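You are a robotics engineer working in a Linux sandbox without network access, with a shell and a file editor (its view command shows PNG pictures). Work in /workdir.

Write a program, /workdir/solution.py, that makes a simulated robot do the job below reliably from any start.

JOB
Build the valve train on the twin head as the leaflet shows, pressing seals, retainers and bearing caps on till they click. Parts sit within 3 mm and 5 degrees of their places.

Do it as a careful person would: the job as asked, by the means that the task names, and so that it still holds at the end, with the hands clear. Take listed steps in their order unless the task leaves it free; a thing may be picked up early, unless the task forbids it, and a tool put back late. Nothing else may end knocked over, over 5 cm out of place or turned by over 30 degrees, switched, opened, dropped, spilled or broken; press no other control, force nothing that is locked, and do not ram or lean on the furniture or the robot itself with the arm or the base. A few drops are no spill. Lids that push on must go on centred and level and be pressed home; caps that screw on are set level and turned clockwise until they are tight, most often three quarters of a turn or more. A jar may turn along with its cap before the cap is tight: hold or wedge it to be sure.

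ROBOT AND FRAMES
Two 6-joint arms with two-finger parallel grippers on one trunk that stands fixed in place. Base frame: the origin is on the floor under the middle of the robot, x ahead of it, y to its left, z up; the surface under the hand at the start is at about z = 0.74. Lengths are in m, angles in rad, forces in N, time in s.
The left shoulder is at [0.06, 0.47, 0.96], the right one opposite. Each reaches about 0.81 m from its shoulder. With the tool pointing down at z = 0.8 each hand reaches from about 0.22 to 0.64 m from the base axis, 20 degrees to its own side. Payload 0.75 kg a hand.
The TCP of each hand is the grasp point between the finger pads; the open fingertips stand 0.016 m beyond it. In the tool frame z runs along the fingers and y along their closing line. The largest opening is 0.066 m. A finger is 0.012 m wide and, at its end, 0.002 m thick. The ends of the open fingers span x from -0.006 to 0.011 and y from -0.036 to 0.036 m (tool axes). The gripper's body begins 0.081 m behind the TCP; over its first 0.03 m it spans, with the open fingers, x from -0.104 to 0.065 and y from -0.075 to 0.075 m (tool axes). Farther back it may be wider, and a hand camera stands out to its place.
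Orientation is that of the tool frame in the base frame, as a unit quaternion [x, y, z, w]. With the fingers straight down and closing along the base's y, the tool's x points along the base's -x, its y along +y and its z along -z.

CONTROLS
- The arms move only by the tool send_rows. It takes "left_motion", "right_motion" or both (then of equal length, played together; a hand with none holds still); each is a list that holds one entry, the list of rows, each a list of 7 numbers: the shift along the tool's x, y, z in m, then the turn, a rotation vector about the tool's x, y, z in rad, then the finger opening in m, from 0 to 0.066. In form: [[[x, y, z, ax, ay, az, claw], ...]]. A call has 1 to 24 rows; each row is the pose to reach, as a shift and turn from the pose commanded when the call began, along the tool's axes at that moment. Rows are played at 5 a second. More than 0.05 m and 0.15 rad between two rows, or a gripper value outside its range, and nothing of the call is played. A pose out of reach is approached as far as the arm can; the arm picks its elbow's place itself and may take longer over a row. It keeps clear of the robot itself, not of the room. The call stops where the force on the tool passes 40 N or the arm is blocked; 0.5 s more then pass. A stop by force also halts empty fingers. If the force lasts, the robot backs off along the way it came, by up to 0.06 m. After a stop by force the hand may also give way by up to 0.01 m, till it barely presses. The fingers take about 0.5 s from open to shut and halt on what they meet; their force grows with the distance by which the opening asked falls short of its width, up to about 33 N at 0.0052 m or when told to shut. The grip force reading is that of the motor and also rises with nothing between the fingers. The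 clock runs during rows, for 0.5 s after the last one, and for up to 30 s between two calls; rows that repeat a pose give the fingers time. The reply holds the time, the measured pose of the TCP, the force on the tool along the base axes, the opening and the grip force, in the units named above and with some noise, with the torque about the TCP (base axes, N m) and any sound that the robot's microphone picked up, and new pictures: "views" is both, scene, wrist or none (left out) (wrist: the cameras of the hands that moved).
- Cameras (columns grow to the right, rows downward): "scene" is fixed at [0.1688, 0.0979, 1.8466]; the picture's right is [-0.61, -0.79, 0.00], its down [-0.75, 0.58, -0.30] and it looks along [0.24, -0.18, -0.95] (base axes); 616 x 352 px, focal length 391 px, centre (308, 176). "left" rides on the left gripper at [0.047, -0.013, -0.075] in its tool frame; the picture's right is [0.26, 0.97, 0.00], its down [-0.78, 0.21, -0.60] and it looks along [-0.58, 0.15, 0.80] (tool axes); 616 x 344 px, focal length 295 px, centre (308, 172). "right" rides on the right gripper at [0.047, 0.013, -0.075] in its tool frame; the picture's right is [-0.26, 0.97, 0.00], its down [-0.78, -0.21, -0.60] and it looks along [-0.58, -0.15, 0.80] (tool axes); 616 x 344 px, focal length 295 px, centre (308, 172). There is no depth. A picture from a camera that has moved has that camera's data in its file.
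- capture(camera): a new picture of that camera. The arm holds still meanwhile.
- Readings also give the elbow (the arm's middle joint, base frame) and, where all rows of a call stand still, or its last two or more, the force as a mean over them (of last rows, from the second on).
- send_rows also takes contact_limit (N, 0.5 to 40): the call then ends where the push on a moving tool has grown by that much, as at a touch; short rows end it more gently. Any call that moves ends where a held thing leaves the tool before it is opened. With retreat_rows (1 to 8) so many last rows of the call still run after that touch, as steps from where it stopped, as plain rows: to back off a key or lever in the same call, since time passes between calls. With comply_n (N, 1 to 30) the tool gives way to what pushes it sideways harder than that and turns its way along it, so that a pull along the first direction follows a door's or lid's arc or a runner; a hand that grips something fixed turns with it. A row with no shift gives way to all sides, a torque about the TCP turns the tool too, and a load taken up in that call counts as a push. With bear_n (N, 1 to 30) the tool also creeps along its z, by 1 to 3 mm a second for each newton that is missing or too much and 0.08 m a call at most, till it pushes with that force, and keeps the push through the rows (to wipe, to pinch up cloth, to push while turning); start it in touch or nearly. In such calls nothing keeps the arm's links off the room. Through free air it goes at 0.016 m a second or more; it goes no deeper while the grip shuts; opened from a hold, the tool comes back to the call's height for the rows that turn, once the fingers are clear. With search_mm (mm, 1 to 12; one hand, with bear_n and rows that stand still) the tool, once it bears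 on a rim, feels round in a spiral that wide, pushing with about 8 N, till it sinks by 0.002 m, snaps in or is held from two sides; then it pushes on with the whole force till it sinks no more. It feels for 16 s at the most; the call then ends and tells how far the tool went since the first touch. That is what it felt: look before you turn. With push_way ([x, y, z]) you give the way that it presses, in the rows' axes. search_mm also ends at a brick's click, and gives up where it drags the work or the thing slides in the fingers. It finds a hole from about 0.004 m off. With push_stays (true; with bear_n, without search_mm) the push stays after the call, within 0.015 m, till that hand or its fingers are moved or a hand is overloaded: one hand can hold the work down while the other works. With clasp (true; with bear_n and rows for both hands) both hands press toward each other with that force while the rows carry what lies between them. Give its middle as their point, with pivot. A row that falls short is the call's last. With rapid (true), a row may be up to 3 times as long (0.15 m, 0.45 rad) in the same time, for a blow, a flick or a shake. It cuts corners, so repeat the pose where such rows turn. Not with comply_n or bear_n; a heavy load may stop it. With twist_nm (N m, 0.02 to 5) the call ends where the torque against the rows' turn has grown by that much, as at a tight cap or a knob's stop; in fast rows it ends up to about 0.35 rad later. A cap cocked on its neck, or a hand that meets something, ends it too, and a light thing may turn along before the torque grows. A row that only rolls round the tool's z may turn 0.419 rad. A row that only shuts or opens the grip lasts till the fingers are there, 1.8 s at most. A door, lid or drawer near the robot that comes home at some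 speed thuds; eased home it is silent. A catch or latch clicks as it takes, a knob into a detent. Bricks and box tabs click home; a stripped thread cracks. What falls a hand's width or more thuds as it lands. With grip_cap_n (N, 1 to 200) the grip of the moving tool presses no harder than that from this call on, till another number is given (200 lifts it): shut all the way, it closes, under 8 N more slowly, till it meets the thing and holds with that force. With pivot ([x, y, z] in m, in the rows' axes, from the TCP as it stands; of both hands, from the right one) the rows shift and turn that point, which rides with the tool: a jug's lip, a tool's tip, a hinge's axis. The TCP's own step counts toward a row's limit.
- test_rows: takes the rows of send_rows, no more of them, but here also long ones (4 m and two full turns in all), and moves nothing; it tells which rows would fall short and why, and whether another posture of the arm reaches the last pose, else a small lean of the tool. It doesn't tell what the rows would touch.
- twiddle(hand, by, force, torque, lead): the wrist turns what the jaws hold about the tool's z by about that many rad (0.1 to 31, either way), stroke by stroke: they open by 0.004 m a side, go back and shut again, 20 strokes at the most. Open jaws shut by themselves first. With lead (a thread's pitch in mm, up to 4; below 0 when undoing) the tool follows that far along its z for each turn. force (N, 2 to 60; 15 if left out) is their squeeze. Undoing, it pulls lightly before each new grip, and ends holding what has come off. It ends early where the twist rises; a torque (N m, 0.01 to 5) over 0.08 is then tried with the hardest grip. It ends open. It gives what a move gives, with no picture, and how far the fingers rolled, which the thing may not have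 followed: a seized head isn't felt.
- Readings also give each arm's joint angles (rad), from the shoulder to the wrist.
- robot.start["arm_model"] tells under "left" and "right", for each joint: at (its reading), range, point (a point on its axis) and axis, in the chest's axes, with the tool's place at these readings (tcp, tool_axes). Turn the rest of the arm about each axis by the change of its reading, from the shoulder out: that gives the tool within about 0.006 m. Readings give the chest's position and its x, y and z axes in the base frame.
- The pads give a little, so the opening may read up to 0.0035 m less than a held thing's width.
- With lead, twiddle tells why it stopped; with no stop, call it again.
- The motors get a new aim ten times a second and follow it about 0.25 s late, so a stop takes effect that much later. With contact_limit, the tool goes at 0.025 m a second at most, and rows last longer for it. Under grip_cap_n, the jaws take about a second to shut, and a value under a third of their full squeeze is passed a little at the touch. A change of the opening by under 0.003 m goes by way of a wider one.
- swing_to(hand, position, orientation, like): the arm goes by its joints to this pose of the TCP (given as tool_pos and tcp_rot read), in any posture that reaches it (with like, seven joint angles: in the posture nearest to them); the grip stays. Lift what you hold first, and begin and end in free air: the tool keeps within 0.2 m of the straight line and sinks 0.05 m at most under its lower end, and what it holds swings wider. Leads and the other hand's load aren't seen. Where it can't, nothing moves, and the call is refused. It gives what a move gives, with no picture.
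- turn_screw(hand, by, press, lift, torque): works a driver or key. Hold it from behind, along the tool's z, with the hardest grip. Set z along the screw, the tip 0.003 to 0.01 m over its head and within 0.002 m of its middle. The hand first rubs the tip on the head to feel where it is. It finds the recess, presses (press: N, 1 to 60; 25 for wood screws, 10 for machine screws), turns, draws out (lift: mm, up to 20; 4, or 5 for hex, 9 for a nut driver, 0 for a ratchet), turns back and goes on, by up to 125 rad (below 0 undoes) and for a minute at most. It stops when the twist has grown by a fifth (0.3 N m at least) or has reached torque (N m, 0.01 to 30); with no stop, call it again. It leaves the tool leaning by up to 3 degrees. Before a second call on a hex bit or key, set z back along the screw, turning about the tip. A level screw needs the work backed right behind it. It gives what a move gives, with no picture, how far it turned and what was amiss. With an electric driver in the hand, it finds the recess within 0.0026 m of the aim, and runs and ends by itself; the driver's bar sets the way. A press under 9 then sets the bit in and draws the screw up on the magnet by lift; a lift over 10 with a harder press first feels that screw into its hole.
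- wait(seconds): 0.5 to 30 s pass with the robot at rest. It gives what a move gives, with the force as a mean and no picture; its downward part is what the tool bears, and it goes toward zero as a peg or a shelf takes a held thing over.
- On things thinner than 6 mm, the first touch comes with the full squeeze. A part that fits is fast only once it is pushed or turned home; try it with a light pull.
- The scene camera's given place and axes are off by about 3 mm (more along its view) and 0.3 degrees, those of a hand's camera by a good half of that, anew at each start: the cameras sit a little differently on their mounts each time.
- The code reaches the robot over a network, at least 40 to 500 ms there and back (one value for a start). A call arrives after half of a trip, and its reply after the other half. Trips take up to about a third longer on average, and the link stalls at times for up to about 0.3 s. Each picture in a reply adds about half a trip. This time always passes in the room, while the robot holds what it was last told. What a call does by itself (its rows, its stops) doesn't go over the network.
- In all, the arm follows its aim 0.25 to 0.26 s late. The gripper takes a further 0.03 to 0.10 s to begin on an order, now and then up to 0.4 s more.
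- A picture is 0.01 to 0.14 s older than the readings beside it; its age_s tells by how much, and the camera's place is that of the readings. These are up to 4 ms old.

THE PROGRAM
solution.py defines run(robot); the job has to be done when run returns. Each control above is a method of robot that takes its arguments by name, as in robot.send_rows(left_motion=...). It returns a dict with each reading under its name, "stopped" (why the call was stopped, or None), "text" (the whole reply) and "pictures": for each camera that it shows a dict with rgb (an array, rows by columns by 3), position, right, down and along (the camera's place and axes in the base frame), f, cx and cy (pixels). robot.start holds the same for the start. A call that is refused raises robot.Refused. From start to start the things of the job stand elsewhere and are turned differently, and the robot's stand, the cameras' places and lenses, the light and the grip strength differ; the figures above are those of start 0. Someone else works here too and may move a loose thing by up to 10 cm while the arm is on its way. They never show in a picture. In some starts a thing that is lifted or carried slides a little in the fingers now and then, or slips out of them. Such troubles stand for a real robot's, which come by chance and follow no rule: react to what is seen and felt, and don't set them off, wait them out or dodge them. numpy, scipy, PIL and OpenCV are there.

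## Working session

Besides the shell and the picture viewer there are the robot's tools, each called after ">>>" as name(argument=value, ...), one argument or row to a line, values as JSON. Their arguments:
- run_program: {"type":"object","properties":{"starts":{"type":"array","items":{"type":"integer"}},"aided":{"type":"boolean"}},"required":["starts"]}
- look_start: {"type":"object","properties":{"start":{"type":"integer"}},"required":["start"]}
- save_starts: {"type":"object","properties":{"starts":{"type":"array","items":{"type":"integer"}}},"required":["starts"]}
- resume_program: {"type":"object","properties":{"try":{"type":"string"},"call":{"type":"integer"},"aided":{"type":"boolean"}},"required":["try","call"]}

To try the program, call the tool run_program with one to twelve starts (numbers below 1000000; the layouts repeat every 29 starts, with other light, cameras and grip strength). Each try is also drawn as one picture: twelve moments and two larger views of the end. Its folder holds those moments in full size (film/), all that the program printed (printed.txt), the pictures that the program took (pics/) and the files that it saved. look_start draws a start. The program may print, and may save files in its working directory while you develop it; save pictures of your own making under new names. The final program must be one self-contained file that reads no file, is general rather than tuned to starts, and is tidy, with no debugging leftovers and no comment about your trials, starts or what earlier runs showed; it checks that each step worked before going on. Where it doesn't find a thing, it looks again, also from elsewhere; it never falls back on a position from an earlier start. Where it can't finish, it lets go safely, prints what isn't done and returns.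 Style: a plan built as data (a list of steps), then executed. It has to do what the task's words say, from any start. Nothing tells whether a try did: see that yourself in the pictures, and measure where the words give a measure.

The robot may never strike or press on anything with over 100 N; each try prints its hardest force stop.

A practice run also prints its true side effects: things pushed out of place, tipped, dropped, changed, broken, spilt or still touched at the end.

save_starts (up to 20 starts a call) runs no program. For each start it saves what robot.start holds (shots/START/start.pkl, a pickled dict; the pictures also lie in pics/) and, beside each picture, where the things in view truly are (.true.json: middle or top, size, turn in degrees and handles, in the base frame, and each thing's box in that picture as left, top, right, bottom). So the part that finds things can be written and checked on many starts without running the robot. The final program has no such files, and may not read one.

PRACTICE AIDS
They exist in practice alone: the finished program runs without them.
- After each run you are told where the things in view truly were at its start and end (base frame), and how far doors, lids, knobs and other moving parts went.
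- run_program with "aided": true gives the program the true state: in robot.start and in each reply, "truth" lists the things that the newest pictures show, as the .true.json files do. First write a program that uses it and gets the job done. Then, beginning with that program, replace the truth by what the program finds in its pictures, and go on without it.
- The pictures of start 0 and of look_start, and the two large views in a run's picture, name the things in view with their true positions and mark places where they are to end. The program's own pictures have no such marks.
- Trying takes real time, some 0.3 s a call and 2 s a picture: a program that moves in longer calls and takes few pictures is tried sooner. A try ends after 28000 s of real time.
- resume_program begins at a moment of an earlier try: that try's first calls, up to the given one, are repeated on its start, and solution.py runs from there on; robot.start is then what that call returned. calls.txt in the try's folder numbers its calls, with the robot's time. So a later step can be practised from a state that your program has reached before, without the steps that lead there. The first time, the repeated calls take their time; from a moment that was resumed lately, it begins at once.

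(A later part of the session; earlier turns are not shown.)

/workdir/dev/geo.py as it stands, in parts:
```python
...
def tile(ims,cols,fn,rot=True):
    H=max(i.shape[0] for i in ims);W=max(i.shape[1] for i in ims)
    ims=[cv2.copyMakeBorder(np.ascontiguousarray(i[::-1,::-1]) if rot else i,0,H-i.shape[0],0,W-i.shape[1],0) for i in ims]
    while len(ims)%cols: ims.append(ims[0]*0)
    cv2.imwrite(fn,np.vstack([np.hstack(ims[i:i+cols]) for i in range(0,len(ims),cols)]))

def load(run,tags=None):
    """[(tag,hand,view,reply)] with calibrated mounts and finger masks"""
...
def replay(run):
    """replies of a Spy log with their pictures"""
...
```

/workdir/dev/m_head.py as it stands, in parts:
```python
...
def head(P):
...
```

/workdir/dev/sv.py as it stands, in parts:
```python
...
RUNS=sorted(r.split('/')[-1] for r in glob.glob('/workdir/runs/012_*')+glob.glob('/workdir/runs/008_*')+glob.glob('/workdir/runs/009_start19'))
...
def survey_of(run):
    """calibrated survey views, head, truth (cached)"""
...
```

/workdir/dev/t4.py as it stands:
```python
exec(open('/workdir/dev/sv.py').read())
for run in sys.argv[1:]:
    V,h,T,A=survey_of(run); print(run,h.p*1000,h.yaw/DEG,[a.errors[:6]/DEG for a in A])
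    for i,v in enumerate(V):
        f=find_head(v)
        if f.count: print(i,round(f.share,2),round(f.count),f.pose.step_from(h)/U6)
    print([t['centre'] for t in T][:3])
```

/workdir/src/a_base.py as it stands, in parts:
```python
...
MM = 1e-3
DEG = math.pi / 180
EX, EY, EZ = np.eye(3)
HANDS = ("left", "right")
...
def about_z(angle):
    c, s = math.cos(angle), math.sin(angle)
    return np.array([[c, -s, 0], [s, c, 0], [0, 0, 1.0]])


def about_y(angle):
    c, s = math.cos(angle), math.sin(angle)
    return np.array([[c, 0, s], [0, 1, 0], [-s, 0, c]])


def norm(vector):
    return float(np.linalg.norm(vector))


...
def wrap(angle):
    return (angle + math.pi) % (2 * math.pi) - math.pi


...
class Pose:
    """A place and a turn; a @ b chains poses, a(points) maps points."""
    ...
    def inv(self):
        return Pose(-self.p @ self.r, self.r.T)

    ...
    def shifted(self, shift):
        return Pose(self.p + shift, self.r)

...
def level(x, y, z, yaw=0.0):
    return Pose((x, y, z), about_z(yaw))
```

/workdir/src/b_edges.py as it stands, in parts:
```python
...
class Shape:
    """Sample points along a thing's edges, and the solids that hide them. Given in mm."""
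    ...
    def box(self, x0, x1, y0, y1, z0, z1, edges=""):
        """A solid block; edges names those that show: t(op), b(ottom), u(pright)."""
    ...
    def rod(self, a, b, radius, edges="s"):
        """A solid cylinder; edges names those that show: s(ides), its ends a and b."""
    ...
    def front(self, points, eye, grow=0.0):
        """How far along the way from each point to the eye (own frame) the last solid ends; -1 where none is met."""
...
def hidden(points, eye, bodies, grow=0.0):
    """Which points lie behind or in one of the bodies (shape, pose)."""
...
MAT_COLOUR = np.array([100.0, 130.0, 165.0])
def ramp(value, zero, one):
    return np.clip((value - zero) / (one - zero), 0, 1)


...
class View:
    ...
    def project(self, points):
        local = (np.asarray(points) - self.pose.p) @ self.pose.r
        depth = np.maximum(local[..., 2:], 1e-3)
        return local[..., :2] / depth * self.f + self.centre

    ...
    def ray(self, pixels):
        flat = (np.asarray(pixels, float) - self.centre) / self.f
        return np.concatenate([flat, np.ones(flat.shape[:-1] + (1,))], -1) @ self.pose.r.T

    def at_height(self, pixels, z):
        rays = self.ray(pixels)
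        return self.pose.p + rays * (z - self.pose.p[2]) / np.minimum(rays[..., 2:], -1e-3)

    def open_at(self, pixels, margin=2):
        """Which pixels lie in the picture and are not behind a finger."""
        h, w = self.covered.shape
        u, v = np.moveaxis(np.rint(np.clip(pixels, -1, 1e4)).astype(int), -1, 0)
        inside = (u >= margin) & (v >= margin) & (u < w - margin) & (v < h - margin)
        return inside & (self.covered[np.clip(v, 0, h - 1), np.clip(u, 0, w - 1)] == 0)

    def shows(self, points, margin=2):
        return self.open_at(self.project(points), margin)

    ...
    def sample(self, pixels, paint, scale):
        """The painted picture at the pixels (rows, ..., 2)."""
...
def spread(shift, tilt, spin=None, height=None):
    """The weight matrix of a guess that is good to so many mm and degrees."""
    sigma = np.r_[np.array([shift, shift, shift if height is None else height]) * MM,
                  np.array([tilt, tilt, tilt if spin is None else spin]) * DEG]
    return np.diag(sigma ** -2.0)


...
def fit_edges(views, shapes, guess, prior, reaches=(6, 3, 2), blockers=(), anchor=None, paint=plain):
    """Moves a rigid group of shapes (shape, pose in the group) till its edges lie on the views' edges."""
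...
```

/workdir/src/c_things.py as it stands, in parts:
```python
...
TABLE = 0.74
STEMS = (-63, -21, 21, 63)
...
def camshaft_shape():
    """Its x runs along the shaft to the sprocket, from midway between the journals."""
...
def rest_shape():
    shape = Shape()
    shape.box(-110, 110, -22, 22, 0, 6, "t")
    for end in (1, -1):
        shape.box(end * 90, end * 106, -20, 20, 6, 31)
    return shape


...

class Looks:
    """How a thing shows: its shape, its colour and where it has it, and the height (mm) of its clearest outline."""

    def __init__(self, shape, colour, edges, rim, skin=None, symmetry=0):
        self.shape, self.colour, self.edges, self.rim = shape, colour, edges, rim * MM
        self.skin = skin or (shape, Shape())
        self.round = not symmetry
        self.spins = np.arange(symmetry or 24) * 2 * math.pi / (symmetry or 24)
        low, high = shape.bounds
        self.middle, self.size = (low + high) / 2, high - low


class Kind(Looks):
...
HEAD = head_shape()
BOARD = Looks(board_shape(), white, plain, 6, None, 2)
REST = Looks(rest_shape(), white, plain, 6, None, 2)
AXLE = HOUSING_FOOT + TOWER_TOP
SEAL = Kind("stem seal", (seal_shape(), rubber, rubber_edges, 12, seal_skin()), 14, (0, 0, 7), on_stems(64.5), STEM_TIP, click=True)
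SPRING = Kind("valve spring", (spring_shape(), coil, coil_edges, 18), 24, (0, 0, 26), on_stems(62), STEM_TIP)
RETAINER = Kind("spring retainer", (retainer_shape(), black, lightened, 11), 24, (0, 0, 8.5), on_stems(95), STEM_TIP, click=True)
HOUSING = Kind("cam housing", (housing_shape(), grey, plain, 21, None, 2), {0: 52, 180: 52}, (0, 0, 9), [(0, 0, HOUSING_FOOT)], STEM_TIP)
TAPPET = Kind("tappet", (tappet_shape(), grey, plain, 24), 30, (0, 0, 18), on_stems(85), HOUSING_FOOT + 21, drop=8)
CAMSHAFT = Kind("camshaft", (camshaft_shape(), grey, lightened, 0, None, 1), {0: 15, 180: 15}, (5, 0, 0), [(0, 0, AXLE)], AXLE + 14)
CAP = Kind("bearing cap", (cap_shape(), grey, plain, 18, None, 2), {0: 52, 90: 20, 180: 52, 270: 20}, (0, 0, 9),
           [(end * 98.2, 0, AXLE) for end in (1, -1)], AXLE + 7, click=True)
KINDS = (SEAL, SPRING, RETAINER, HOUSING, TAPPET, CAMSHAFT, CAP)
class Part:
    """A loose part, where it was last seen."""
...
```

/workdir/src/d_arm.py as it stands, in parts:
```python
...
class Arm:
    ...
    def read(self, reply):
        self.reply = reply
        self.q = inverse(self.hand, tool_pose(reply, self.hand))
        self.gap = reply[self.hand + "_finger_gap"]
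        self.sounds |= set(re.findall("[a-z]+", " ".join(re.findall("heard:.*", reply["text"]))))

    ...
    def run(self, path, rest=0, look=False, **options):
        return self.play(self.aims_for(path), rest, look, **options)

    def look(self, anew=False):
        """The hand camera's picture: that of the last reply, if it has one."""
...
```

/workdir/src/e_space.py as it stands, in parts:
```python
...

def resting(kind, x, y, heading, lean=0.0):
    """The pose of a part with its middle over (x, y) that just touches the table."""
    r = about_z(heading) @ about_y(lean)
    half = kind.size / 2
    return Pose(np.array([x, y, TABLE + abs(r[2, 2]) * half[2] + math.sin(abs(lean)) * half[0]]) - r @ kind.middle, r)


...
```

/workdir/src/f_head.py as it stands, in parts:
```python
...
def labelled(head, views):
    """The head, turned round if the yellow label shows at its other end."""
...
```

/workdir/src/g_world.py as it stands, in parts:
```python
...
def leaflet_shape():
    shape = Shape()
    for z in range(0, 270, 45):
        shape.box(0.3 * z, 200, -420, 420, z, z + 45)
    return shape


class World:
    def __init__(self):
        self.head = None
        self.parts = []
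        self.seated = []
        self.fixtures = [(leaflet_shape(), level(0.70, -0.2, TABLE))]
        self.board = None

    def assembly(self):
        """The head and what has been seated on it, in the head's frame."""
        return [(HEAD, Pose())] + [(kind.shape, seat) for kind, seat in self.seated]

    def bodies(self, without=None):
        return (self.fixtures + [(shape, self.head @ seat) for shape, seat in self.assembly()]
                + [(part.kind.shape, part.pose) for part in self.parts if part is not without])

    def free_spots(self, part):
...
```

```bash
cd /workdir; python - <<'E'
s=open('src/g_world.py').read()
s=s.replace('''        self.board = None
''','')
s=s.replace('''    def bodies(self, without=None):
        return (self.fixtures + [(shape, self.head @ seat) for shape, seat in self.assembly()]
                + [(part.kind.shape, part.pose) for part in self.parts if part is not without])
''','''    def fixed(self):
        return self.fixtures + [(shape, self.head @ seat) for shape, seat in self.assembly()]

    def bodies(self, without=None):
        return self.fixed() + [(part.kind.shape, part.pose) for part in self.parts if part is not without]

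    def floor(self, x, y):
        """The height on which something would come to lie at these places."""
        height = np.full(np.shape(x), TABLE)
        for shape, pose in self.fixed():
            c, s = pose.r[:2, 0]
            u, v = c * (x - pose.p[0]) + s * (y - pose.p[1]), c * (y - pose.p[1]) - s * (x - pose.p[0])
            for low, high in shape.boxes if shape is not LEAFLET else ():
                inside = (u > low[0]) & (u < high[0]) & (v > low[1]) & (v < high[1])
                height = np.where(inside, np.maximum(height, pose.p[2] + high[2]), height)
        return height
''').replace('''class World:''','''LEAFLET = leaflet_shape()


class World:''').replace("[(leaflet_shape(), level","[(LEAFLET, level")
open('src/g_world.py','w').write(s)
open('src/h_find.py','w').write('''

# ---------------------------------------------------------------- finding loose things

WHOLE_TABLE = ((0.16, -0.68), (0.76, 0.68))
OWN_COLOURS = (rubber, coil, black)


class Overview:
    """Views laid together as seen from above: a thing's colour, and the run of edges, at the height of its rim."""

    def __init__(self, looks, views, world, area):
        self.looks, self.cell = looks, 1.4 * MM if looks.size.max() < 0.1 else 2.4 * MM
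        x, y = np.meshgrid(*(np.arange(low, high, self.cell) for low, high in zip(*area)), indexing="ij")
        self.points = np.dstack([x, y, world.floor(x, y) + looks.rim + (looks is CAMSHAFT) * 20 * MM])
        sums = np.zeros(x.shape + (4,), np.float32)
        for view in views:
            coarse = self.points[2::5, 2::5]
            seen = view.shows(coarse, 0) & (np.linalg.norm(coarse - view.pose.p, axis=2) < 0.5)
            seen[seen] = ~hidden(coarse[seen], view.pose.p, [(HEAD, world.head)], -2 * MM)
            if seen.sum() > 3:
                window = tuple(slice(5 * index.min(), 5 * index.max() + 5) for index in np.nonzero(seen))
                mask = np.pad(seen, (0, 1)).repeat(5, 0).repeat(5, 1)[:len(x), :x.shape[1]]
                sums[window] += self.evidence(view, self.points[window], mask[window])
        sums /= sums[..., 3:] + 0.01
        self.colour, self.edges = sums[..., 0], cv2.GaussianBlur(sums[..., 1:3], (0, 0), 1.0)

    def evidence(self, view, points, mask):
        """Weighted layers: colour, the two parts of the edges' doubled angle, and the weight itself."""
        pixels, distance = view.project(points), np.linalg.norm(points - view.pose.p, axis=2)
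        scale = view.f / np.median(distance[mask])
        image = view.sample(pixels, self.looks.edges, scale).reshape(mask.shape + (-1,))
        gy, gx = (cv2.Scharr(image, cv2.CV_32F, dx, 1 - dx).reshape(image.shape) / 32 for dx in (1, 0))
        strength = (gx * gx + gy * gy).mean(2) + 9
        layers = [view.sample(pixels, self.looks.colour, scale), (gx * gx - gy * gy).mean(2) / strength,
                  (2 * gx * gy).mean(2) / strength, np.ones(mask.shape)]
        return np.dstack(layers) * (mask * view.open_at(pixels) * (0.3 / distance) ** 4)[..., None]

    def outline_match(self, heading):
        """How well the edges follow the thing's rim if it stands at each cell."""
        points, tangents = self.looks.shape.outline(9 * EZ)
        keep = (abs(points[:, 2] - self.looks.rim) < 1.5 * MM + (self.looks is CAMSHAFT) * 6 * MM) & (abs(tangents[:, 2]) < 0.7)
        cells = np.rint(points[keep] @ about_z(heading).T / self.cell).astype(int)[:, :2]
        doubled = 2 * (np.arctan2(tangents[keep, 1], tangents[keep, 0]) + heading)
        half, match = abs(cells).max(), 0
        for layer, part in enumerate((np.cos(doubled), np.sin(doubled))):
            kernel = np.zeros((2 * half + 1,) * 2, np.float32)
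            np.add.at(kernel, tuple((cells + half).T), -part / len(cells))
            match = match + cv2.filter2D(self.edges[..., layer], -1, kernel, borderType=cv2.BORDER_CONSTANT)
        return match

    def peaks(self, response, least, count):
        response, found = response.copy(), []
        while len(found) < count and response.max() > least:
            i, j = np.unravel_index(response.argmax(), response.shape)
            found.append((i, j))
            cv2.circle(response, (int(j), int(i)), int(min(0.7 * self.looks.size[1], 0.03) / self.cell), -1, -1)
        return found

    def seeds(self, count):
        """The likeliest places of the thing, each with its heading."""
        looks = self.looks
        steps = 1 if looks.round else int(looks.size.max() / self.cell * 0.9) // len(looks.spins) * 2
        best, headings = np.zeros(self.colour.shape), np.zeros(self.colour.shape)
        for heading in np.arange(steps) * 2 * math.pi / len(looks.spins) / steps:
            match = self.outline_match(heading)
            headings[match > best] = heading
            best = np.maximum(best, match)
        blur = looks.size[:2].min() / 4 / self.cell
        colour = cv2.GaussianBlur(self.colour, (0, 0), blur)
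        cells = self.peaks(best * (0.15 + ramp(colour, 0, 0.4)), 0.1, count) if looks is not SPRING else []
        if looks.round:
            spots = self.peaks(colour - cv2.GaussianBlur(self.colour, (0, 0), 2.5 * blur), 0.07, count)
            cells += [a for a in spots if all(math.dist(a, b) > 1.3 * blur for b in cells)]
        return [(self.points[cell], headings[cell]) for cell in cells]


def corners_of(looks, steps=2):
    return np.array(list(itertools.product(*np.linspace(*looks.shape.bounds, steps).T)))


def likeness(looks, view, pose):
    """How well the view has the thing's colour where the pose puts it, and the shift that would suit better."""
    middle = pose(looks.middle)
    scale, outline = view.scale(middle), view.project(pose(corners_of(looks)))
    low, high = np.clip([outline.min(0) - 2 * MM * scale, outline.max(0) + 2 * MM * scale], 0, view.rgb.shape[1::-1])
    pixels = np.dstack(np.meshgrid(*np.linspace(low, high, 26).T))
    seen = view.sample(pixels, looks.colour, scale)
    shown = view.open_at(pixels)
    pixels, seen = pixels[shown], seen[shown]
    behind = pose.inv(view.pose.p + view.ray(pixels) * (view.f / scale + norm(looks.size)))
    own, other = (shape.front(behind, pose.inv(view.pose.p)) for shape in looks.skin)
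    expected = own > other
    if expected.sum() < 4 or seen.sum() < 1:
        return 0.0, np.zeros(3)
    stray = seen[~expected].sum() if looks.colour in OWN_COLOURS else 0
    shift = np.diff(view.at_height([pixels[expected].mean(0), seen @ pixels / seen.sum()], middle[2]), axis=0)[0]
    return seen[expected].sum() / (expected.sum() + stray), shift


def fit_thing(looks, views, guess, prior, reaches, blockers=(), anchor=None, pivot=None):
    """Fits a thing's edges, turning it about its middle or another point of its own."""
    pivot = Pose(looks.middle if pivot is None else pivot)
    fit = fit_edges(views, [(looks.shape, pivot.inv)], guess @ pivot, prior, reaches, blockers, (anchor or guess) @ pivot,
                    looks.edges)
    fit.pose = fit.pose @ pivot.inv
    return fit


def reaches_for(view, pose, distance):
    """Ever narrower searches (px) for edges that may be so far off."""
    first = np.clip(distance * view.scale(pose.p), 2, 14)
    return np.rint(np.geomspace(first, 2, 2 + int(first > 5) + int(first > 9))).astype(int)


def merit(view, looks, pose, blockers):
    """How much of a thing a view shows, and how finely."""
    points = pose(looks.middle + 0.8 * (corners_of(looks, 3) - looks.middle))
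    shown = view.shows(points, 3)
    shown[shown] = ~hidden(points[shown], view.pose.p, blockers, -3 * MM)
    return shown.mean() ** 3 / norm(pose.p - view.pose.p) if shown.mean() > 0.45 else 0


def postures(looks, world, spot, heading):
    """Ways in which a thing may rest near a spot: its pose, how far (degrees) it may be tilted further, how usual it is."""
    x, y = spot[:2]
    floor = float(world.floor(x, y))
    if looks is CAMSHAFT:
        return [(Pose((x, y, TABLE + z * MM), about_z(heading) @ about_y(lean * DEG)), 1, 1) for z, lean in ((30, 0), (16, -3))]
    ways = [(resting(looks, x, y, heading, 0, floor), 0.7, 1)]
    if looks.size.max() > 0.1:
        return ways
    around = np.arange(16) * math.pi / 8
    floors = world.floor(x + 0.65 * looks.size[0] * np.cos(around), y + 0.65 * looks.size[0] * np.sin(around))
    if np.ptp(floors) > 3 * MM and looks.round:
        downhill = np.angle(np.exp(1j * around[floors < floors.mean()]).sum())
        ways += [(resting(looks, x, y, downhill, lean * DEG, floors.min()), 6, 0.95) for lean in (18, 36)]
    usual = 1 if looks in (SEAL, SPRING) else 0.8
    headings = around[::2] if looks is SEAL else around[:8] if looks.round else (heading, heading + math.pi)
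    ways += [(resting(looks, x, y, way, math.pi / 2, floor), 3, usual) for way in headings[::1 if usual == 1 else 2]]
    return ways + [(resting(looks, x, y, heading, math.pi, floor), 0.7, usual)] * (looks is not SPRING)


def try_posture(looks, views, pose, play, blockers):
    """Fits a posture to each view by itself, the best view last. Returns how well it fits, and the pose."""
    score = total = 0
    for view, weight in views[::-1]:
        fitted = pose
        for _ in range(2 * (looks.colour in OWN_COLOURS)):
            fitted = fitted.shifted(np.clip(likeness(looks, view, fitted)[1], -5 * MM, 5 * MM))
        prior = spread(4, play, 12 if looks.size.max() < 0.1 else 3, 0.8 + play / 5)
        fit = fit_thing(looks, [view], fitted, prior, reaches_for(view, pose, max(looks.size) ** 0.5 / 45), blockers)
        score += weight * fit.share * likeness(looks, view, fit.pose)[0] ** 0.5 * min(fit.count / 12, 1)
        total += weight
    return score / total, fit.pose


def identify(looks, views, world, spot, heading, without=None):
    """The thing in its likeliest posture at a seed, with a score from 0 to 1."""
    ways = postures(looks, world, spot, heading)
    blockers = [body for body in world.bodies(without) if body[0].distance(body[1].inv(spot[None]))[0] < 0.08]
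    views = sorted(((view, merit(view, looks, ways[0][0], blockers)) for view in views), key=lambda pair: -pair[1])
    views = [pair for pair in views[:2] if pair[1] > 0.4 * views[0][1]]
    if not views:
        return Part(looks, ways[0][0], 0)
    tried = []
    for pose, play, usual in ways:
        score, pose = try_posture(looks, views, pose, play, blockers)
        tried.append(Part(looks, pose, score * usual))
        if tried[0].score > 0.8:
            break
    best = max(tried, key=lambda part: part.score)
    if looks.round and 0.2 < best.score < 0.8:
        score, pose = try_posture(looks, views, best.pose, 12, blockers)
        best = max(best, Part(looks, pose, score * 0.8), key=lambda part: part.score)
    return best


def collides(part, bodies):
    """Whether a part would stand in one of the bodies."""
    core = part.pose(part.kind.middle + 0.45 * (corners_of(part.kind, 3) - part.kind.middle))
    return any((shape.distance(pose.inv(core)) < -1.5 * MM).mean() > 0.15 for shape, pose in bodies)


def find(looks, views, world, count, area=WHOLE_TABLE, without=None):
    """Up to so many things of one kind that the views show and the world doesn't know, the likeliest first."""
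    seeds = Overview(looks, views, world, area).seeds(2 * count + 4)
    found, bodies = [], world.bodies(without)
    for part in sorted((identify(looks, views, world, *seed, without) for seed in seeds), key=lambda part: -part.score):
        if part.score > 0.15 and not collides(part, bodies + [(looks.shape, other.pose) for other in found]):
            found.append(part)
    return found[:count]
''')
s=open('src/e_space.py').read()
s=s.replace('''def resting(kind, x, y, heading, lean=0.0):
    """The pose of a part with its middle over (x, y) that just touches the table."""''','''def resting(kind, x, y, heading, lean=0.0, floor=TABLE):
    """The pose of a part with its middle over (x, y) that just touches the floor."""''').replace("np.array([x, y, TABLE + abs","np.array([x, y, floor + abs")
open('src/e_space.py','w').write(s)
E
cat > dev/t6.py <<'E'
exec(open('/workdir/dev/sv.py').read())
import time
from multiprocessing import Pool
def one(run):
    out=[]; V,h,T,A=survey_of(run); W=World(); W.head=labelled(h,V); out.append(f'{run[4:]} yaw {W.head.yaw/DEG:.0f}')
    for k,name,n in ((BOARD,'board',1),(REST,'rest',1),(SPRING,'valve spring',4),(SEAL,'seal',4),(HOUSING,'housing',1),(CAMSHAFT,'camshaft',1),(RETAINER,'retainer',4),(CAP,'cap',2),(TAPPET,'tappet',4)):
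        t0=time.time(); F=find(k,V,W,n+1); tt=[t for t in T if t['name'].endswith(name)]; s=f'  {name[-7:]:7s} {time.time()-t0:3.0f}s'
        for i,p in enumerate(F):
            t=min(tt,key=lambda t:norm(p.middle-t['centre']),default=None); d=norm(p.middle-t['centre'])/MM if t else 999
            s+=' |' if i==n else ''
            if d<25:
                tt.remove(t); s+=f' {p.score:.2f}:{d:.0f}'
                if k.round and (abs(p.lean/DEG-t['tilt'])>5 or t['tilt']>5): s+=f"({p.lean/DEG:.0f}/{t['tilt']})"
                if not k.round and abs(wrap(len(k.spins)*(p.pose.yaw-t['yaw']*DEG)))>.1: s+='(YAW)'
            else: s+=f' {p.score:.2f}?'+(f'[{p.middle[0]*100:.0f},{p.middle[1]*100:.0f},{p.middle[2]*100:.0f},{p.lean/DEG:.0f}]' if i<n else '')
        out.append(s+''.join(f" MISS{t['centre']}{t['tilt']}" for t in tt))
        if isinstance(k,Kind): W.parts+=F[:n]
        else: W.fixtures+=[(k.shape,level(*p.pose.p[:2],TABLE,p.pose.yaw)) for p in F[:n]]
    pickle.dump([(p.kind.name,p.pose.p,p.pose.r,p.score) for p in W.parts]+[('board' if s is BOARD.shape else 'rest',p.p,p.r,1) for s,p in W.fixtures[1:]],open(f'v/found_{run}.pkl','wb'))
    return '\n'.join(out)
if __name__=='__main__':
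    with Pool(2) as P:
        for o in P.imap(one,[r for r in RUNS if len(sys.argv)<2 or r.split('start')[1] in sys.argv[1:]]): print(o)
E
OMP_NUM_THREADS=1 python dev/t6.py 17 21 1 4
```

```text
multiprocessing.pool.RemoteTraceback: 
"""
Traceback (most recent call last):
  File "/workdir/dev/t6.py", line 7, in one
    t0=time.time(); F=find(k,V,W,n+1); tt=[t for t in T if t['name'].endswith(name)]; s=f'  {name[-7:]:7s} {time.time()-t0:3.0f}s'
                      ~~~~^^^^^^^^^^^
  File "<string>", line 1470, in find
  File "<string>", line 1349, in seeds
  File "<string>", line 1328, in outline_match
ValueError: zero-size array to reduction operation maximum which has no identity
"""

The above exception was the direct cause of the following exception:

Traceback (most recent call last):
  File "/workdir/dev/t6.py", line 23, in <module>
    for o in P.imap(one,[r for r in RUNS if len(sys.argv)<2 or r.split('start')[1] in sys.argv[1:]]): print(o)
             ~~~~~~^^^^^^^^^^^^^^^^^^^^^^^^^^^^^^^^^^^^^^^^^^^^^^^^^^^^^^^^^^^^^^^^^^^^^^^^^^^^^^^^^
ValueError: zero-size array to reduction operation maximum which has no identity
```

```bash
cd /workdir; python - <<'E'
s=open('src/h_find.py').read()
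s=s.replace("for heading in np.arange(steps) * 2 * math.pi / len(looks.spins) / steps:","for heading in np.arange(steps * (looks is not SPRING)) * 2 * math.pi / len(looks.spins) / steps:").replace(", 0.1, count) if looks is not SPRING else []",", 0.1, count)")
open('src/h_find.py','w').write(s)
E
OMP_NUM_THREADS=1 python dev/t6.py 17 21 1 4
```

```text
start1 yaw -91
  board     3s 0.86:13 | 0.62?
  rest      2s 0.59?[45,-6,82,1] | 0.50? MISS[0.391, -0.382, 0.755]0
   spring   3s 0.72:8 0.68:17 0.42:19(12/0) 0.34:12
  seal      2s 0.66:11 0.65:7 0.62:9 0.57:6
  housing   2s 0.77:5 | 0.27?
  amshaft   4s 0.47:15 | 0.20?
  etainer   3s 0.78:14 0.66:16 0.65:15 0.61:8 | 0.17?
  cap       3s 0.71:9 0.59:10 | 0.44?
  tappet    3s 0.86:15 0.81:13 0.76:16 0.75:13(23/21) | 0.32?
start17 yaw -90
  board     3s 0.81:5
  rest      2s 0.87:5 | 0.69?
   spring   4s 0.77:3 0.76:6 0.67:6 0.55:8
  seal      4s 0.68:4 0.64:5 0.59:6 0.48:6(180/180)
  housing   3s 0.58:5 | 0.23?
  amshaft   5s 0.33:15 | 0.24?
  etainer   4s 0.93:5 0.75:2 0.68:6 0.62:6 | 0.28?
  cap       3s 0.62:6 0.53:5 | 0.41?
  tappet    3s 0.78:1 0.67:5(21/19) 0.61:6 0.59:7 | 0.32?
start21 yaw -90
  board     3s 0.88?[34,24,74,0]
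  rest      2s 0.55?[39,-5,82,0] | 0.48?
   spring   3s 0.73:5 0.72:5 0.70:4 0.70:4
  seal      2s 0.67:4 0.62:4 0.26:5(90/90) 0.24:8(91/90)
  housing   3s 0.72:1 | 0.34?
  amshaft   5s 0.23?[42,-4,77,2] | 0.21:15(YAW)
  etainer   4s 0.84:3 0.79:5 0.54:5 0.49:4(32/28) | 0.23?
  cap       3s 0.70?[49,-5,75,0] 0.66?[42,-1,76,90] | 0.53:3
  tappet    3s 0.87:4 0.86:5 0.81:3 0.77:4 | 0.51?
start4 yaw -89
  board     3s 0.74?[38,21,74,0]
  rest      2s 0.91?[41,-39,75,0] | 0.74?
   spring   4s 0.73:15 0.72:13 0.70:15 0.47:9
  seal      2s 0.69:12 0.67:12 0.64:12 0.61:12
  housing   3s 0.74:14 | 0.24?
  amshaft   5s 0.47:17 | 0.30?
  etainer   3s 0.86:9 0.83:10 0.74:12 0.68:6 | 0.19?
  cap       3s 0.75:18 0.69:14 | 0.44?
  tappet    3s 0.72:12(17/18) 0.63:9(14/15) 0.63:9 0.63:8 | 0.46?
```

```bash
cd /workdir; python dev/t4.py 012_start4 012_start1 | cut -c1-200; cat > dev/t7.py <<'E'
exec(open('/workdir/dev/sv.py').read())
ims=[]
for run in sys.argv[2:]:
    V,h,T,A=survey_of(run); t=[t for t in T if t['name'].endswith(sys.argv[1])][0]; p=level(*t['centre'],t['yaw']*DEG)
    for v in sorted(V,key=lambda v:-merit(v,CAMSHAFT,p,[]))[:2]:
        u=np.rint(v.project(p.p)).astype(int); im=np.pad(np.clip(v.rgb*(MAT_COLOUR/v.mat),0,255).astype(np.uint8),((200,200),(200,200),(0,0)))[u[1]+70:u[1]+330,u[0]+50:u[0]+350]
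        im=cv2.resize(im[::-1,::-1,::-1].copy(),None,fx=1.5,fy=1.5,interpolation=cv2.INTER_CUBIC); cv2.putText(im,f'{run} {merit(v,CAMSHAFT,p,[]):.1f}',(4,14),0,.5,(0,255,255),1); ims.append(im)
tile(ims,4,'v/a.png',rot=False)
E
python dev/t7.py camshaft 012_start21 012_start17 012_start1 012_start20
```

```text
012_start4 [430.05 -89.46 740.  ] -88.7393208451137 [array([ 0.99,  0.05,  0.15,  1.34,  2.02, -2.03]), array([ 1.05,  0.21, -0.47,  1.26, -3.29, -3.85])]
3 0.8 388 [ 0.07 -0.12  1.03  0.14 -0.05 -0.02]
6 0.62 512 [-1.21 -0.68 -0.28 -0.07  0.8  -0.19]
7 0.76 804 [-0.5  -0.22 -0.17 -0.03  0.5  -0.01]
8 0.64 476 [ 0.68 -0.36 -0.37 -0.05 -0.57  0.06]
9 0.74 456 [ 0.59  1.05 -0.88  0.23 -0.56  0.05]
10 0.71 450 [-0.37  0.    0.96 -0.29  0.17 -0.05]
11 0.75 844 [-0.36 -0.37 -0.12 -0.13  0.1  -0.06]
12 0.73 458 [ 0.98 -0.1  -0.17 -0.09 -0.42  0.25]
13 0.75 692 [ 0.89 -0.16  0.21 -0.1  -0.61  0.03]
[[0.494, 0.413, 0.758], [0.343, 0.331, 0.755], [0.299, 0.282, 0.764]]
012_start1 [431.84 -56.25 740.  ] -90.94132644184482 [array([-2.04,  0.38, -0.47,  2.84, -4.04, -2.27]), array([-0.57,  0.15, -0.16, -0.85,  0.14, -2.92])]
6 0.68 572 [-1.06 -0.26 -0.08  0.    0.45 -0.25]
7 0.67 689 [-0.39  0.27 -0.3   0.07  0.44  0.07]
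8 0.66 457 [ 0.64  0.01 -0.21  0.   -0.3   0.11]
9 0.72 659 [ 0.29  0.38 -0.49  0.1  -0.17 -0.03]
10 0.7 657 [-0.8   0.45  0.52 -0.04  0.28 -0.01]
11 0.69 769 [-0.13 -0.17  0.18  0.04  0.12 -0.1 ]
12 0.69 624 [ 1.05 -0.57 -0.23 -0.14 -0.25  0.21]
13 0.69 723 [ 0.25 -0.31  0.42 -0.21 -0.39  0.09]
[[0.555, 0.429, 0.758], [0.536, 0.214, 0.757], [0.274, 0.064, 0.758]]
```

View /workdir/v/a.png

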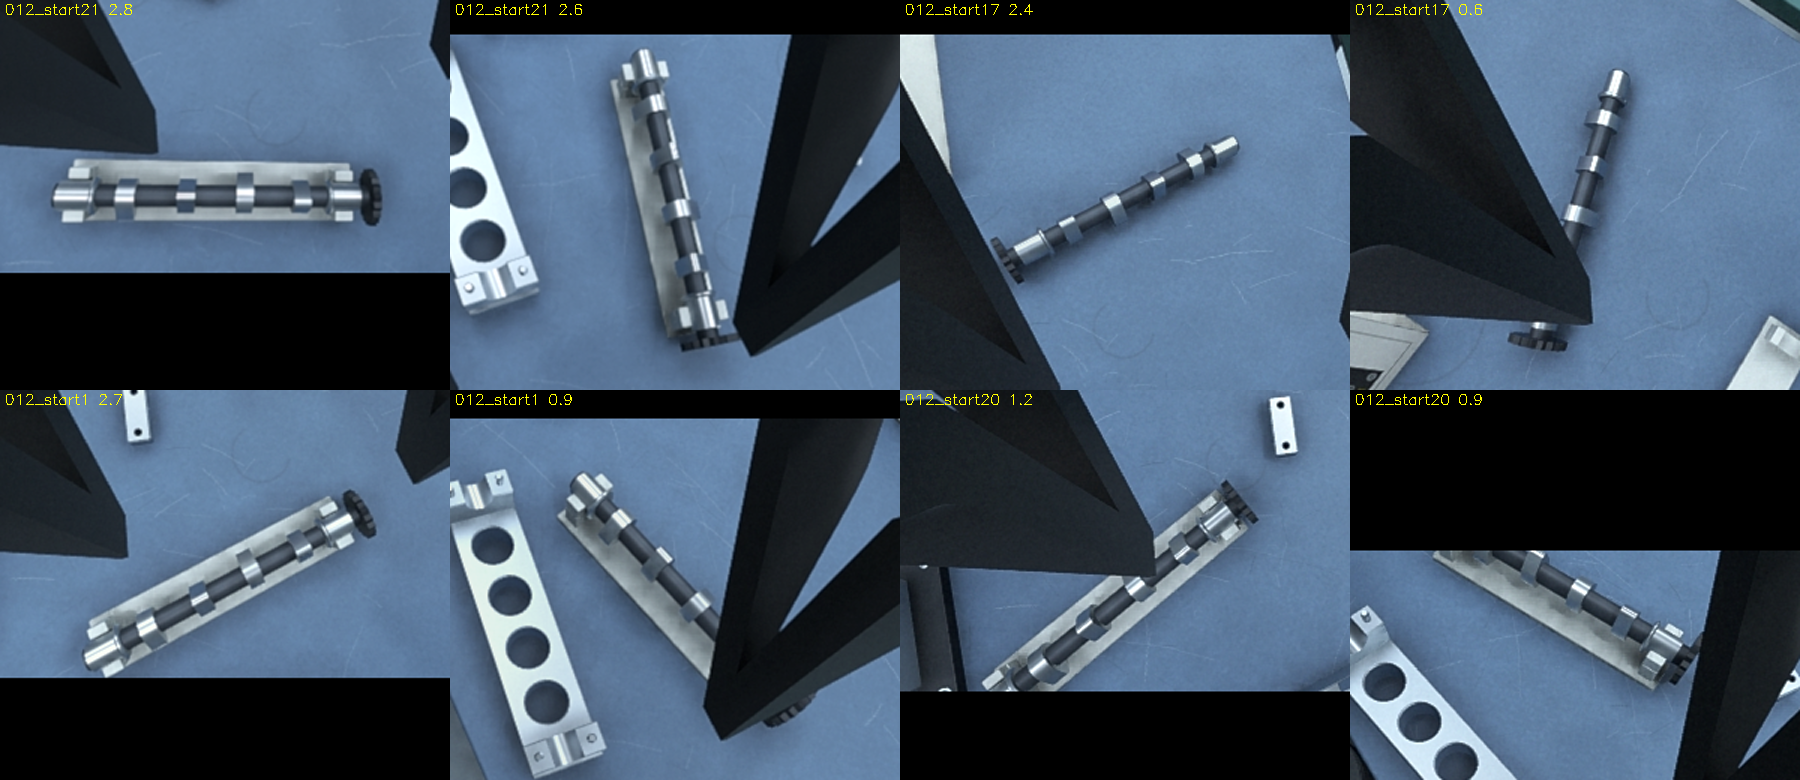

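```bash
cd /workdir; python - <<'E'
s=open('src/c_things.py').read()
s=s.replace('''        shape.box(end * 90, end * 106, -20, 20, 6, 31)
''','''        shape.box(end * 91, end * 105, -19, 19, 6, 19)
        for side in (1, -1):
            shape.box(end * 91, end * 105, side * 11, side * 19, 6, 31)
''')
s=s.replace('''class Looks:''','''def camshaft_skin():
    """Where the camshaft is black, and where it is not."""
    dark, other = Shape(), Shape()
    dark.rod((-110, 0, 0), (115, 0, 0), 7.6)
    dark.rod((115, 0, 0), (120.5, 0, 0), 20)
    for x0, x1, radius in [(x - 6, x + 6, 12) for x in STEMS] + [(-108, -84, 10), (84, 108, 10)]:
        other.rod((x0, 0, 0), (x1, 0, 0), radius)
    return dark, other


class Looks:''')
s=s.replace("(camshaft_shape(), grey, lightened, 0, None, 1)","(camshaft_shape(), black, lightened, 0, camshaft_skin(), 1)").replace("REST = Looks(rest_shape(), white,","REST = Looks(rest_shape(), grey,")
s=s.replace("        self.middle, self.size = (low + high) / 2, high - low\n","        self.middle, self.size = (low + high) / 2, high - low\n        self.large = self.size.max() > 0.1\n")
open('src/c_things.py','w').write(s)
s=open('src/h_find.py').read()
s=s.replace('''    def __init__(self, looks, views, world, area):
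        self.looks, self.cell = looks, 1.4 * MM if looks.size.max() < 0.1 else 2.4 * MM
''','''    def __init__(self, looks, views, world, area, highest):
        self.looks, self.cell = looks, 2.4 * MM if looks.large else 1.4 * MM
''').replace('''        self.points = np.dstack([x, y, world.floor(x, y) + looks.rim + (looks is CAMSHAFT) * 20 * MM])
''','''        floor = world.floor(x, y)
        self.free = floor <= highest
        self.points = np.dstack([x, y, np.where(self.free, floor, TABLE) + looks.rim + (looks is CAMSHAFT) * 23 * MM])
''').replace("response, found = response.copy(), []","response, found = response * self.free, []")
s=s.replace('''    def peaks(''','''    def colour_match(self, heading):
        """How well the colour has the thing's pattern if it stands at each cell."""
        reach = self.looks.size[:2] / 2 + abs(self.looks.middle[:2]) + 6 * MM
        steps = np.arange(-int(norm(reach) / self.cell), int(norm(reach) / self.cell) + 1) * self.cell
        points = np.dstack(np.meshgrid(steps, steps, -0.03, indexing="ij")) @ about_z(heading)
        near = (abs(points[..., :2]) < reach).all(2)
        own, other = (shape.front(points[near], 9 * EZ) for shape in self.looks.skin)
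        kernel = np.zeros(near.shape, np.float32)
        kernel[near] = np.where(own > other, 1 / (own > other).sum(), -1 / (own <= other).sum())
        return cv2.filter2D(self.colour, -1, kernel, borderType=cv2.BORDER_CONSTANT)

    def peaks(''')
a=s.index('        looks = self.looks\n        steps'); b=s.index('def corners_of')
s=s[:a]+'''        looks = self.looks
        if looks.round:
            blur = looks.size[0] / 4 / self.cell
            colour = cv2.GaussianBlur(self.colour, (0, 0), blur)
            rims = [] if looks is SPRING else self.peaks(self.outline_match(0) * (0.15 + ramp(colour, 0, 0.4)), 0.1, count)
            spots = self.peaks(colour - cv2.GaussianBlur(self.colour, (0, 0), 2.5 * blur), 0.07, count)
            return [(self.points[a], 0) for a in rims + [a for a in spots if all(math.dist(a, b) > 1.3 * blur for b in rims)]]
        best, headings = np.zeros(self.colour.shape), np.zeros(self.colour.shape)
        for heading in np.arange(0, 2 * math.pi / len(looks.spins), 3.5 * self.cell / looks.size.max()):
            match = self.outline_match(heading) + self.colour_match(heading)
            headings[match > best] = heading
            best = np.maximum(best, match)
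        return [(self.points[cell], headings[cell]) for cell in self.peaks(best, 0.25, count)]


'''+s[b:]
s=s.replace("np.linspace(low, high, 26)","np.linspace(low, high, 60 if looks.large else 26)")
s=s.replace('''        return [(Pose((x, y, TABLE + z * MM), about_z(heading) @ about_y(lean * DEG)), 1, 1) for z, lean in ((30, 0), (16, -3))]
''','''        return [(Pose((x, y, TABLE + z * MM), about_z(heading + flip) @ about_y(lean * DEG)), 1, 1)
                for z, lean in ((30, 0), (16, -3)) for flip in (0, math.pi)]
''').replace("    if looks.size.max() > 0.1:\n","    if looks.large:\n").replace("12 if looks.size.max() < 0.1 else 3","3 if looks.large else 12")
s=s.replace("range(2 * (looks.colour in OWN_COLOURS))","range(2 * (looks.round and looks.colour in OWN_COLOURS))")
s=s.replace("area=WHOLE_TABLE, without=None):","area=WHOLE_TABLE, without=None, highest=TABLE + 8 * MM):").replace("Overview(looks, views, world, area)","Overview(looks, views, world, area, highest)")
open('src/h_find.py','w').write(s)
s=open('dev/t6.py').read().replace("(BOARD,'board',1),(REST,'rest',1),(SPRING,'valve spring',4),(SEAL,'seal',4),(HOUSING,'housing',1),(CAMSHAFT,'camshaft',1),","(BOARD,'board',1),(HOUSING,'housing',1),(CAMSHAFT,'camshaft',1),(REST,'rest',1),(SPRING,'valve spring',4),(SEAL,'seal',4),")
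open('dev/t6.py','w').write(s)
E
OMP_NUM_THREADS=1 python dev/t6.py > v/t6.txt; for k in board housing amshaft rest; do echo "== $k"; grep " $k " v/t6.txt | cut -c11- | tr '\n' ';' | sed 's/\[[-0-9,]*\]//g'; echo; done; grep -E "start|spring|seal|etainer|cap|tappet" v/t6.txt | sed 's/ *[0-9]*s / /'
```

```text
== board
  4s 0.67? | 0.44?;  5s 0.81?;  4s 0.89?;  4s 0.80?;  4s 0.93?;  4s 0.86:13 | 0.62?;  4s 0.81?;  4s 0.81:5;  4s 0.81:3;  4s 0.81?;  4s 0.88?;  4s 0.72?;  4s 0.74?;  3s 0.82?;  4s 0.74?;  4s 0.85?;  4s 0.81?;
== housing
  4s 0.75:3 | 0.29?;  4s 0.61:1 | 0.21?;  4s 0.70:1 | 0.26?;  4s 0.72:5 | 0.22?;  4s 0.72:3 | 0.26?;  4s 0.77:5 | 0.27?;  4s 0.61:3 | 0.19?;  4s 0.58:5 | 0.24?;  4s 0.68:3 | 0.22?;  4s 0.73:9 | 0.26?;  4s 0.72:1 | 0.21?;  4s 0.72:3 | 0.29?;  4s 0.61:2 | 0.25?;  3s 0.71:4 | 0.24?;  4s 0.74:14 | 0.24?;  4s 0.73:9 | 0.20?;  4s 0.58:7 | 0.24?;
== amshaft
  8s 0.46:3 | 0.32?;  8s 0.32:4 | 0.19?;  8s 0.45:2 | 0.20?;  8s 0.18? MISS[0.526, -0.338, 0.756]11;  7s 0.44:3 | 0.21?;  8s 0.48:9 | 0.19?;  7s 0.26:4;  8s 0.30:15;  8s 0.30:1;  8s 0.35:10;  7s 0.41:4 | 0.23?;  7s 0.24:6 | 0.21?;  8s 0.46:1 | 0.21?;  8s 0.51:4 | 0.23?;  8s 0.30:17;  9s 0.25:7 | 0.15?;  6s 0.44:7 | 0.19?;
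== rest
  4s 0.95:4 | 0.81?;  4s 0.75? | 0.70?;  3s 0.91? | 0.86?;  4s 0.85? | 0.68?;  3s 0.91? | 0.86?;  4s 0.89:8 | 0.84?;  3s 0.70? | 0.57?;  4s 0.92:5 | 0.71?;  3s 0.89? | 0.88:1;  3s 0.70? | 0.70?;  3s 0.89? | 0.74?;  3s 0.97? | 0.79?;  4s 0.79? | 0.79?;  3s 0.90? | 0.78?;  3s 0.95? | 0.77?;  3s 0.92? | 0.75?;  3s 0.92? | 0.79?;
start0 yaw -90
   spring 0.69:5 0.54:5 0.44:5 0.30:6
  seal 0.66:4 0.64:5 0.63:6 0.62:4
  etainer 0.66:5 0.65:5 0.63:4(158/0) 0.61:3
  cap 0.60:5 0.56:4 | 0.50?
  tappet 0.79:5 0.75:4 0.70:5 0.60:5 | 0.20?
start11 yaw -90
   spring 0.70:3 0.68:6 0.66:1 0.43:5
  seal 0.67:6 0.60?[32,-4,75,0] 0.42:4(180/180) 0.30:6(90/90)
  etainer 0.89:5 0.69:3 0.64:6 0.60:4 | 0.24?
  cap 0.64?[57,-28,75,0] 0.61?[35,-15,75,0] | 0.31?
  tappet 0.82:4 0.75:3 0.74:7(18/21) 0.67:3 | 0.47?
start19 yaw -90
   spring 0.74:4 0.71:2 0.68:4 0.67:5
  seal 0.68:4 0.68:0 0.58:2 0.58:2
  etainer 0.76:2 0.65:1 0.63:6 0.35:9(94/0) | 0.32?
  cap 0.69:2 0.64:1 | 0.40?
  tappet 0.81:2 0.76:4 0.70:1 0.56:1 | 0.40?
start23 yaw -90
   spring 0.63:7 0.47:7(94/90) 0.40:7(91/90) 0.39:6
  seal 0.63:3 0.62:6 0.54:6 0.49?[38,-15,75,0]
  etainer 0.61?[60,-1,75,0] 0.60:4 0.57:10 0.38:8(36/43) | 0.23?
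  cap 0.59?[38,-20,75,0] 0.37?[55,38,76,90] | 0.35?
  tappet 0.86:8 0.75:6 0.67:7 0.56:4 | 0.30?
start19 yaw -90
   spring 0.73:4 0.71:2 0.71:4 0.67:5
  seal 0.65:2 0.61:4 0.60:2 0.59:3
  etainer 0.77:3 0.66:2 0.62:5 0.39:8(93/0) | 0.24?
  cap 0.66:3 0.63:2 | 0.51?
  tappet 0.78:3 0.75:4 0.74:3(7/0) 0.58:2 | 0.44?
start1 yaw -91
   spring 0.72:8 0.68:17 0.42:19(12/0) 0.34:12
  seal 0.66:11 0.65:7 0.62:9 0.57:6
  etainer 0.78:14 0.66:16 0.65:15 0.61:8 | 0.21?
  cap 0.72:9 0.58:10 | 0.51?
  tappet 0.86:15 0.81:13 0.76:16 0.75:13(23/21) | 0.32?
start13 yaw -90
   spring 0.69:3 0.53:9(93/65) 0.45:2 0.38:4
  seal 0.58:2 0.55:2 0.54:2 0.54:3
  etainer 0.77:3 0.72:2 0.65?[31,25,75,5] 0.57:3 | 0.18?
  cap 0.74?[61,-8,75,0] 0.34?[55,41,76,90] | 0.31?
  tappet 0.84:3 0.82:2 0.82:2 0.80:3 | 0.46?
start17 yaw -90
   spring 0.77:3 0.76:6 0.67:6 0.55:8
  seal 0.68:4 0.64:5 0.59:6 0.48:6(180/180)
  etainer 0.93:5 0.75:2 0.68:6 0.62:6 | 0.28?
  cap 0.62:6 0.53:5 | 0.39?
  tappet 0.78:1 0.67:5(21/19) 0.61:6 0.59:7 | 0.32?
start18 yaw -90
   spring 0.73:2 0.72:3 0.71:3 0.57:5(90/90)
  seal 0.75:3 0.66:4 0.58:4 0.35:5(89/90)
  etainer 0.77:3 0.73:4 0.69:4 0.55:3 | 0.36?
  cap 0.67:3 0.65:2 | 0.21?
  tappet 0.81:3 0.77:4 0.72:3 0.67:3 | 0.37?
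start20 yaw -90
   spring 0.73:11 0.73:12 0.72:11 0.53:10
  seal 0.65:11 0.65:12 0.55:14(14/0) 0.50:11(180/180)
  etainer 0.75:10 0.62:10(37/34) 0.60:11 0.57:12 | 0.21?
  cap 0.82:11 0.56:10 | 0.43?
  tappet 0.81:12 0.76:10 0.73:11 0.66:11 | 0.46?
start21 yaw -90
   spring 0.73:5 0.72:5 0.70:4 0.70:4
  seal 0.67:4 0.62:4 0.26:5(90/90) 0.24:8(91/90)
  etainer 0.84:3 0.79:5 0.54:5 0.49:4(32/28) | 0.24?
  cap 0.70?[49,-5,75,0] 0.53:3 | 0.42?
  tappet 0.87:4 0.86:5 0.81:3 0.77:4 | 0.51?
start22 yaw -90
   spring 0.71:3 0.48:2 0.43:3 0.36:4(8/0)
  seal 0.67:1 0.62:2 0.62:5 0.60:2
  etainer 0.68:2 0.60:2 0.57:2 0.54:2 | 0.20?
  cap 0.75?[50,-34,75,0] 0.57?[59,-22,75,0] | 0.39?
  tappet 0.81:1 0.67:2(13/17) 0.64:2 0.60:1(23/20) | 0.39?
start28 yaw -89
   spring 0.69:3 0.65:9 0.49:6 0.47:6(92/90)
  seal 0.67:5 0.66:5 0.62:4 0.52:2
  etainer 0.87:4 0.75:6 0.59:5(25/25) 0.55:4(180/0) | 0.16?
  cap 0.77?[52,-34,75,0] 0.56?[68,-24,75,0] | 0.50?
  tappet 0.81:6 0.75:4 0.67:4 0.62:3 | 0.46?
start3 yaw -90
   spring 0.73:8 0.72:9 0.68:6 0.46:6
  seal 0.70?[30,-5,75,0] 0.63:7 0.60:5 0.60:8
  etainer 0.76?[37,26,75,0] 0.72:7 0.71:4 0.63:4 | 0.19?
  cap 0.79?[49,-22,75,0] 0.67?[58,-26,75,0] | 0.59?
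  tappet 0.79:5 0.79:4 0.73:9(7/0) 0.62:4(18/15) | 0.21?
start4 yaw -89
   spring 0.73:15 0.72:13 0.70:15 0.47:9
  seal 0.69:12 0.67:12 0.64:12 0.61:12
  etainer 0.86:9 0.83:10 0.74:12 0.68:6 | 0.30?
  cap 0.75:18 0.68:14 | 0.49?
  tappet 0.72:12(17/18) 0.63:9(14/15) 0.63:9 0.63:8 | 0.46?
start6 yaw -91
   spring 0.75:4 0.69:6 0.55:3(87/90) 0.34:7(6/0)
  seal 0.70:3 0.66?[29,8,75,0] 0.65:1 0.57:4
  etainer 0.92:2 0.81:4 0.70:6 0.69:6 | 0.28?
  cap 0.81?[54,-39,75,0] 0.66?[63,-33,75,0] | 0.40?
  tappet 0.80:5 0.77:4 0.76:4 0.67:3(15/15) | 0.39?
start9 yaw -91
   spring 0.73:5 0.73:3 0.50:4(89/90) 0.44:3
  seal 0.73:2 0.73?[51,16,75,0] 0.72:2 0.63:4
  etainer 0.75:3 0.68?[67,26,74,0] 0.66:6 0.61:3 | 0.21?
  cap 0.53?[59,-19,75,1]
  tappet 0.85:3 0.83:4 0.81:1 0.70:5 | 0.28?
```

```bash
cd /workdir; cat >> dev/sv.py <<'E'
def world_of(run,h,parts=False):
    W=World(); W.head=h
    for n,p,r,s in pickle.load(open(f'/workdir/v/found_{run}.pkl','rb')):
        if n in('board','rest'): W.fixtures.append(((BOARD if n=='board' else REST).shape,Pose(p,r)))
        elif parts: W.parts.append(Part([k for k in KINDS if k.name==n][0],Pose(p,r),s))
    return W
def closeups(run,A):
    for i,(n,kw,r) in enumerate(replay(run)):
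        if len(r['pictures'])==1:
            a=A[HANDS.index(list(r['pictures'])[0])]; a.read(r); v=a.look(); v.n=i; v.reply=r; yield v
E
cat > dev/t8.py <<'E'
exec(open('/workdir/dev/sv.py').read())
OBS={k.name:[] for k in KINDS}
for run,fr in (('009_start0','008_start0'),('009_start19','009_start19')):
    V,h,T,A=survey_of(run); W=world_of(fr,h)
    for v in closeups(run,A):
        for t in v.reply.get('truth') or []:
            k=[k for k in KINDS if k.name.split()[-1]==t['name'].split()[-1]]
            if not k or 'centre' not in t or t['centre'][2]>.772: continue
            k=k[0]; c=np.array(t['centre']); p=Pose(c-about_z(t['yaw']*DEG)@k.middle,about_z(t['yaw']*DEG))
            if norm(c-v.pose.p)<.19 and merit(v,k,p,[])>2:
                F=find(k,[v],W,2,(c[:2]-.04,c[:2]+.04))
                if F and norm(F[0].middle-c)<.015:
                    del_=F[0]; OBS[k.name].append((run,v.n,del_.pose.p,del_.pose.r,del_.score,norm(c-v.pose.p),F[1].score if F[1:] else 0))
                else: print('MISS',run,v.n,k.name,[(f.score,f.middle-c) for f in F])
pickle.dump(OBS,open('v/obs.pkl','wb'))
for k,o in OBS.items(): print(k,' '.join(f"{n}:{d*100:.0f}cm:{s:.2f}"+(f"/{s2:.2f}" if s2 else '')+(f"({np.degrees(np.arccos(r[2,2])):.0f})" if r[2,2]<.998 else '') for run,n,p,r,s,d,s2 in o))
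E
time python dev/t8.py
```

```text
stem seal 9:16cm:0.58 10:11cm:0.61 28:16cm:0.62 29:11cm:0.68 43:16cm:0.58 44:10cm:0.58 58:15cm:0.75 59:10cm:0.66 9:16cm:0.65 10:11cm:0.66 25:16cm:0.69 26:14cm:0.65 43:16cm:0.58 44:11cm:0.51 63:15cm:0.67 64:14cm:0.68
valve spring 29:19cm:0.38/0.37(6) 76:16cm:0.55 77:11cm:0.50 77:16cm:0.65/0.33(4) 96:11cm:0.70 115:11cm:0.63 115:14cm:0.72/0.17 121:17cm:0.59 121:10cm:0.59 71:17cm:0.72 72:12cm:0.69 91:16cm:0.71 92:11cm:0.72 109:18cm:0.66 110:10cm:0.61/0.21 122:10cm:0.54/0.28
spring retainer 10:16cm:0.66 29:15cm:0.57 44:11cm:0.70 136:16cm:0.80 137:10cm:0.80 156:16cm:0.80 157:10cm:0.69 171:16cm:0.75 172:10cm:0.62/0.25 192:15cm:0.77 193:10cm:0.71 72:15cm:0.25
cam housing 211:9cm:0.53
tappet 171:17cm:0.86/0.29 228:16cm:0.83 229:10cm:0.63 247:16cm:0.88/0.22 248:16cm:0.54/0.19 248:11cm:0.88/0.26 266:10cm:0.39 287:10cm:0.47/0.26
camshaft 
bearing cap 321:16cm:0.64 322:10cm:0.53/0.18(110) 342:9cm:0.55 354:10cm:0.56
real	0m36.861s
user	0m36.629s
sys	0m0.300s
```

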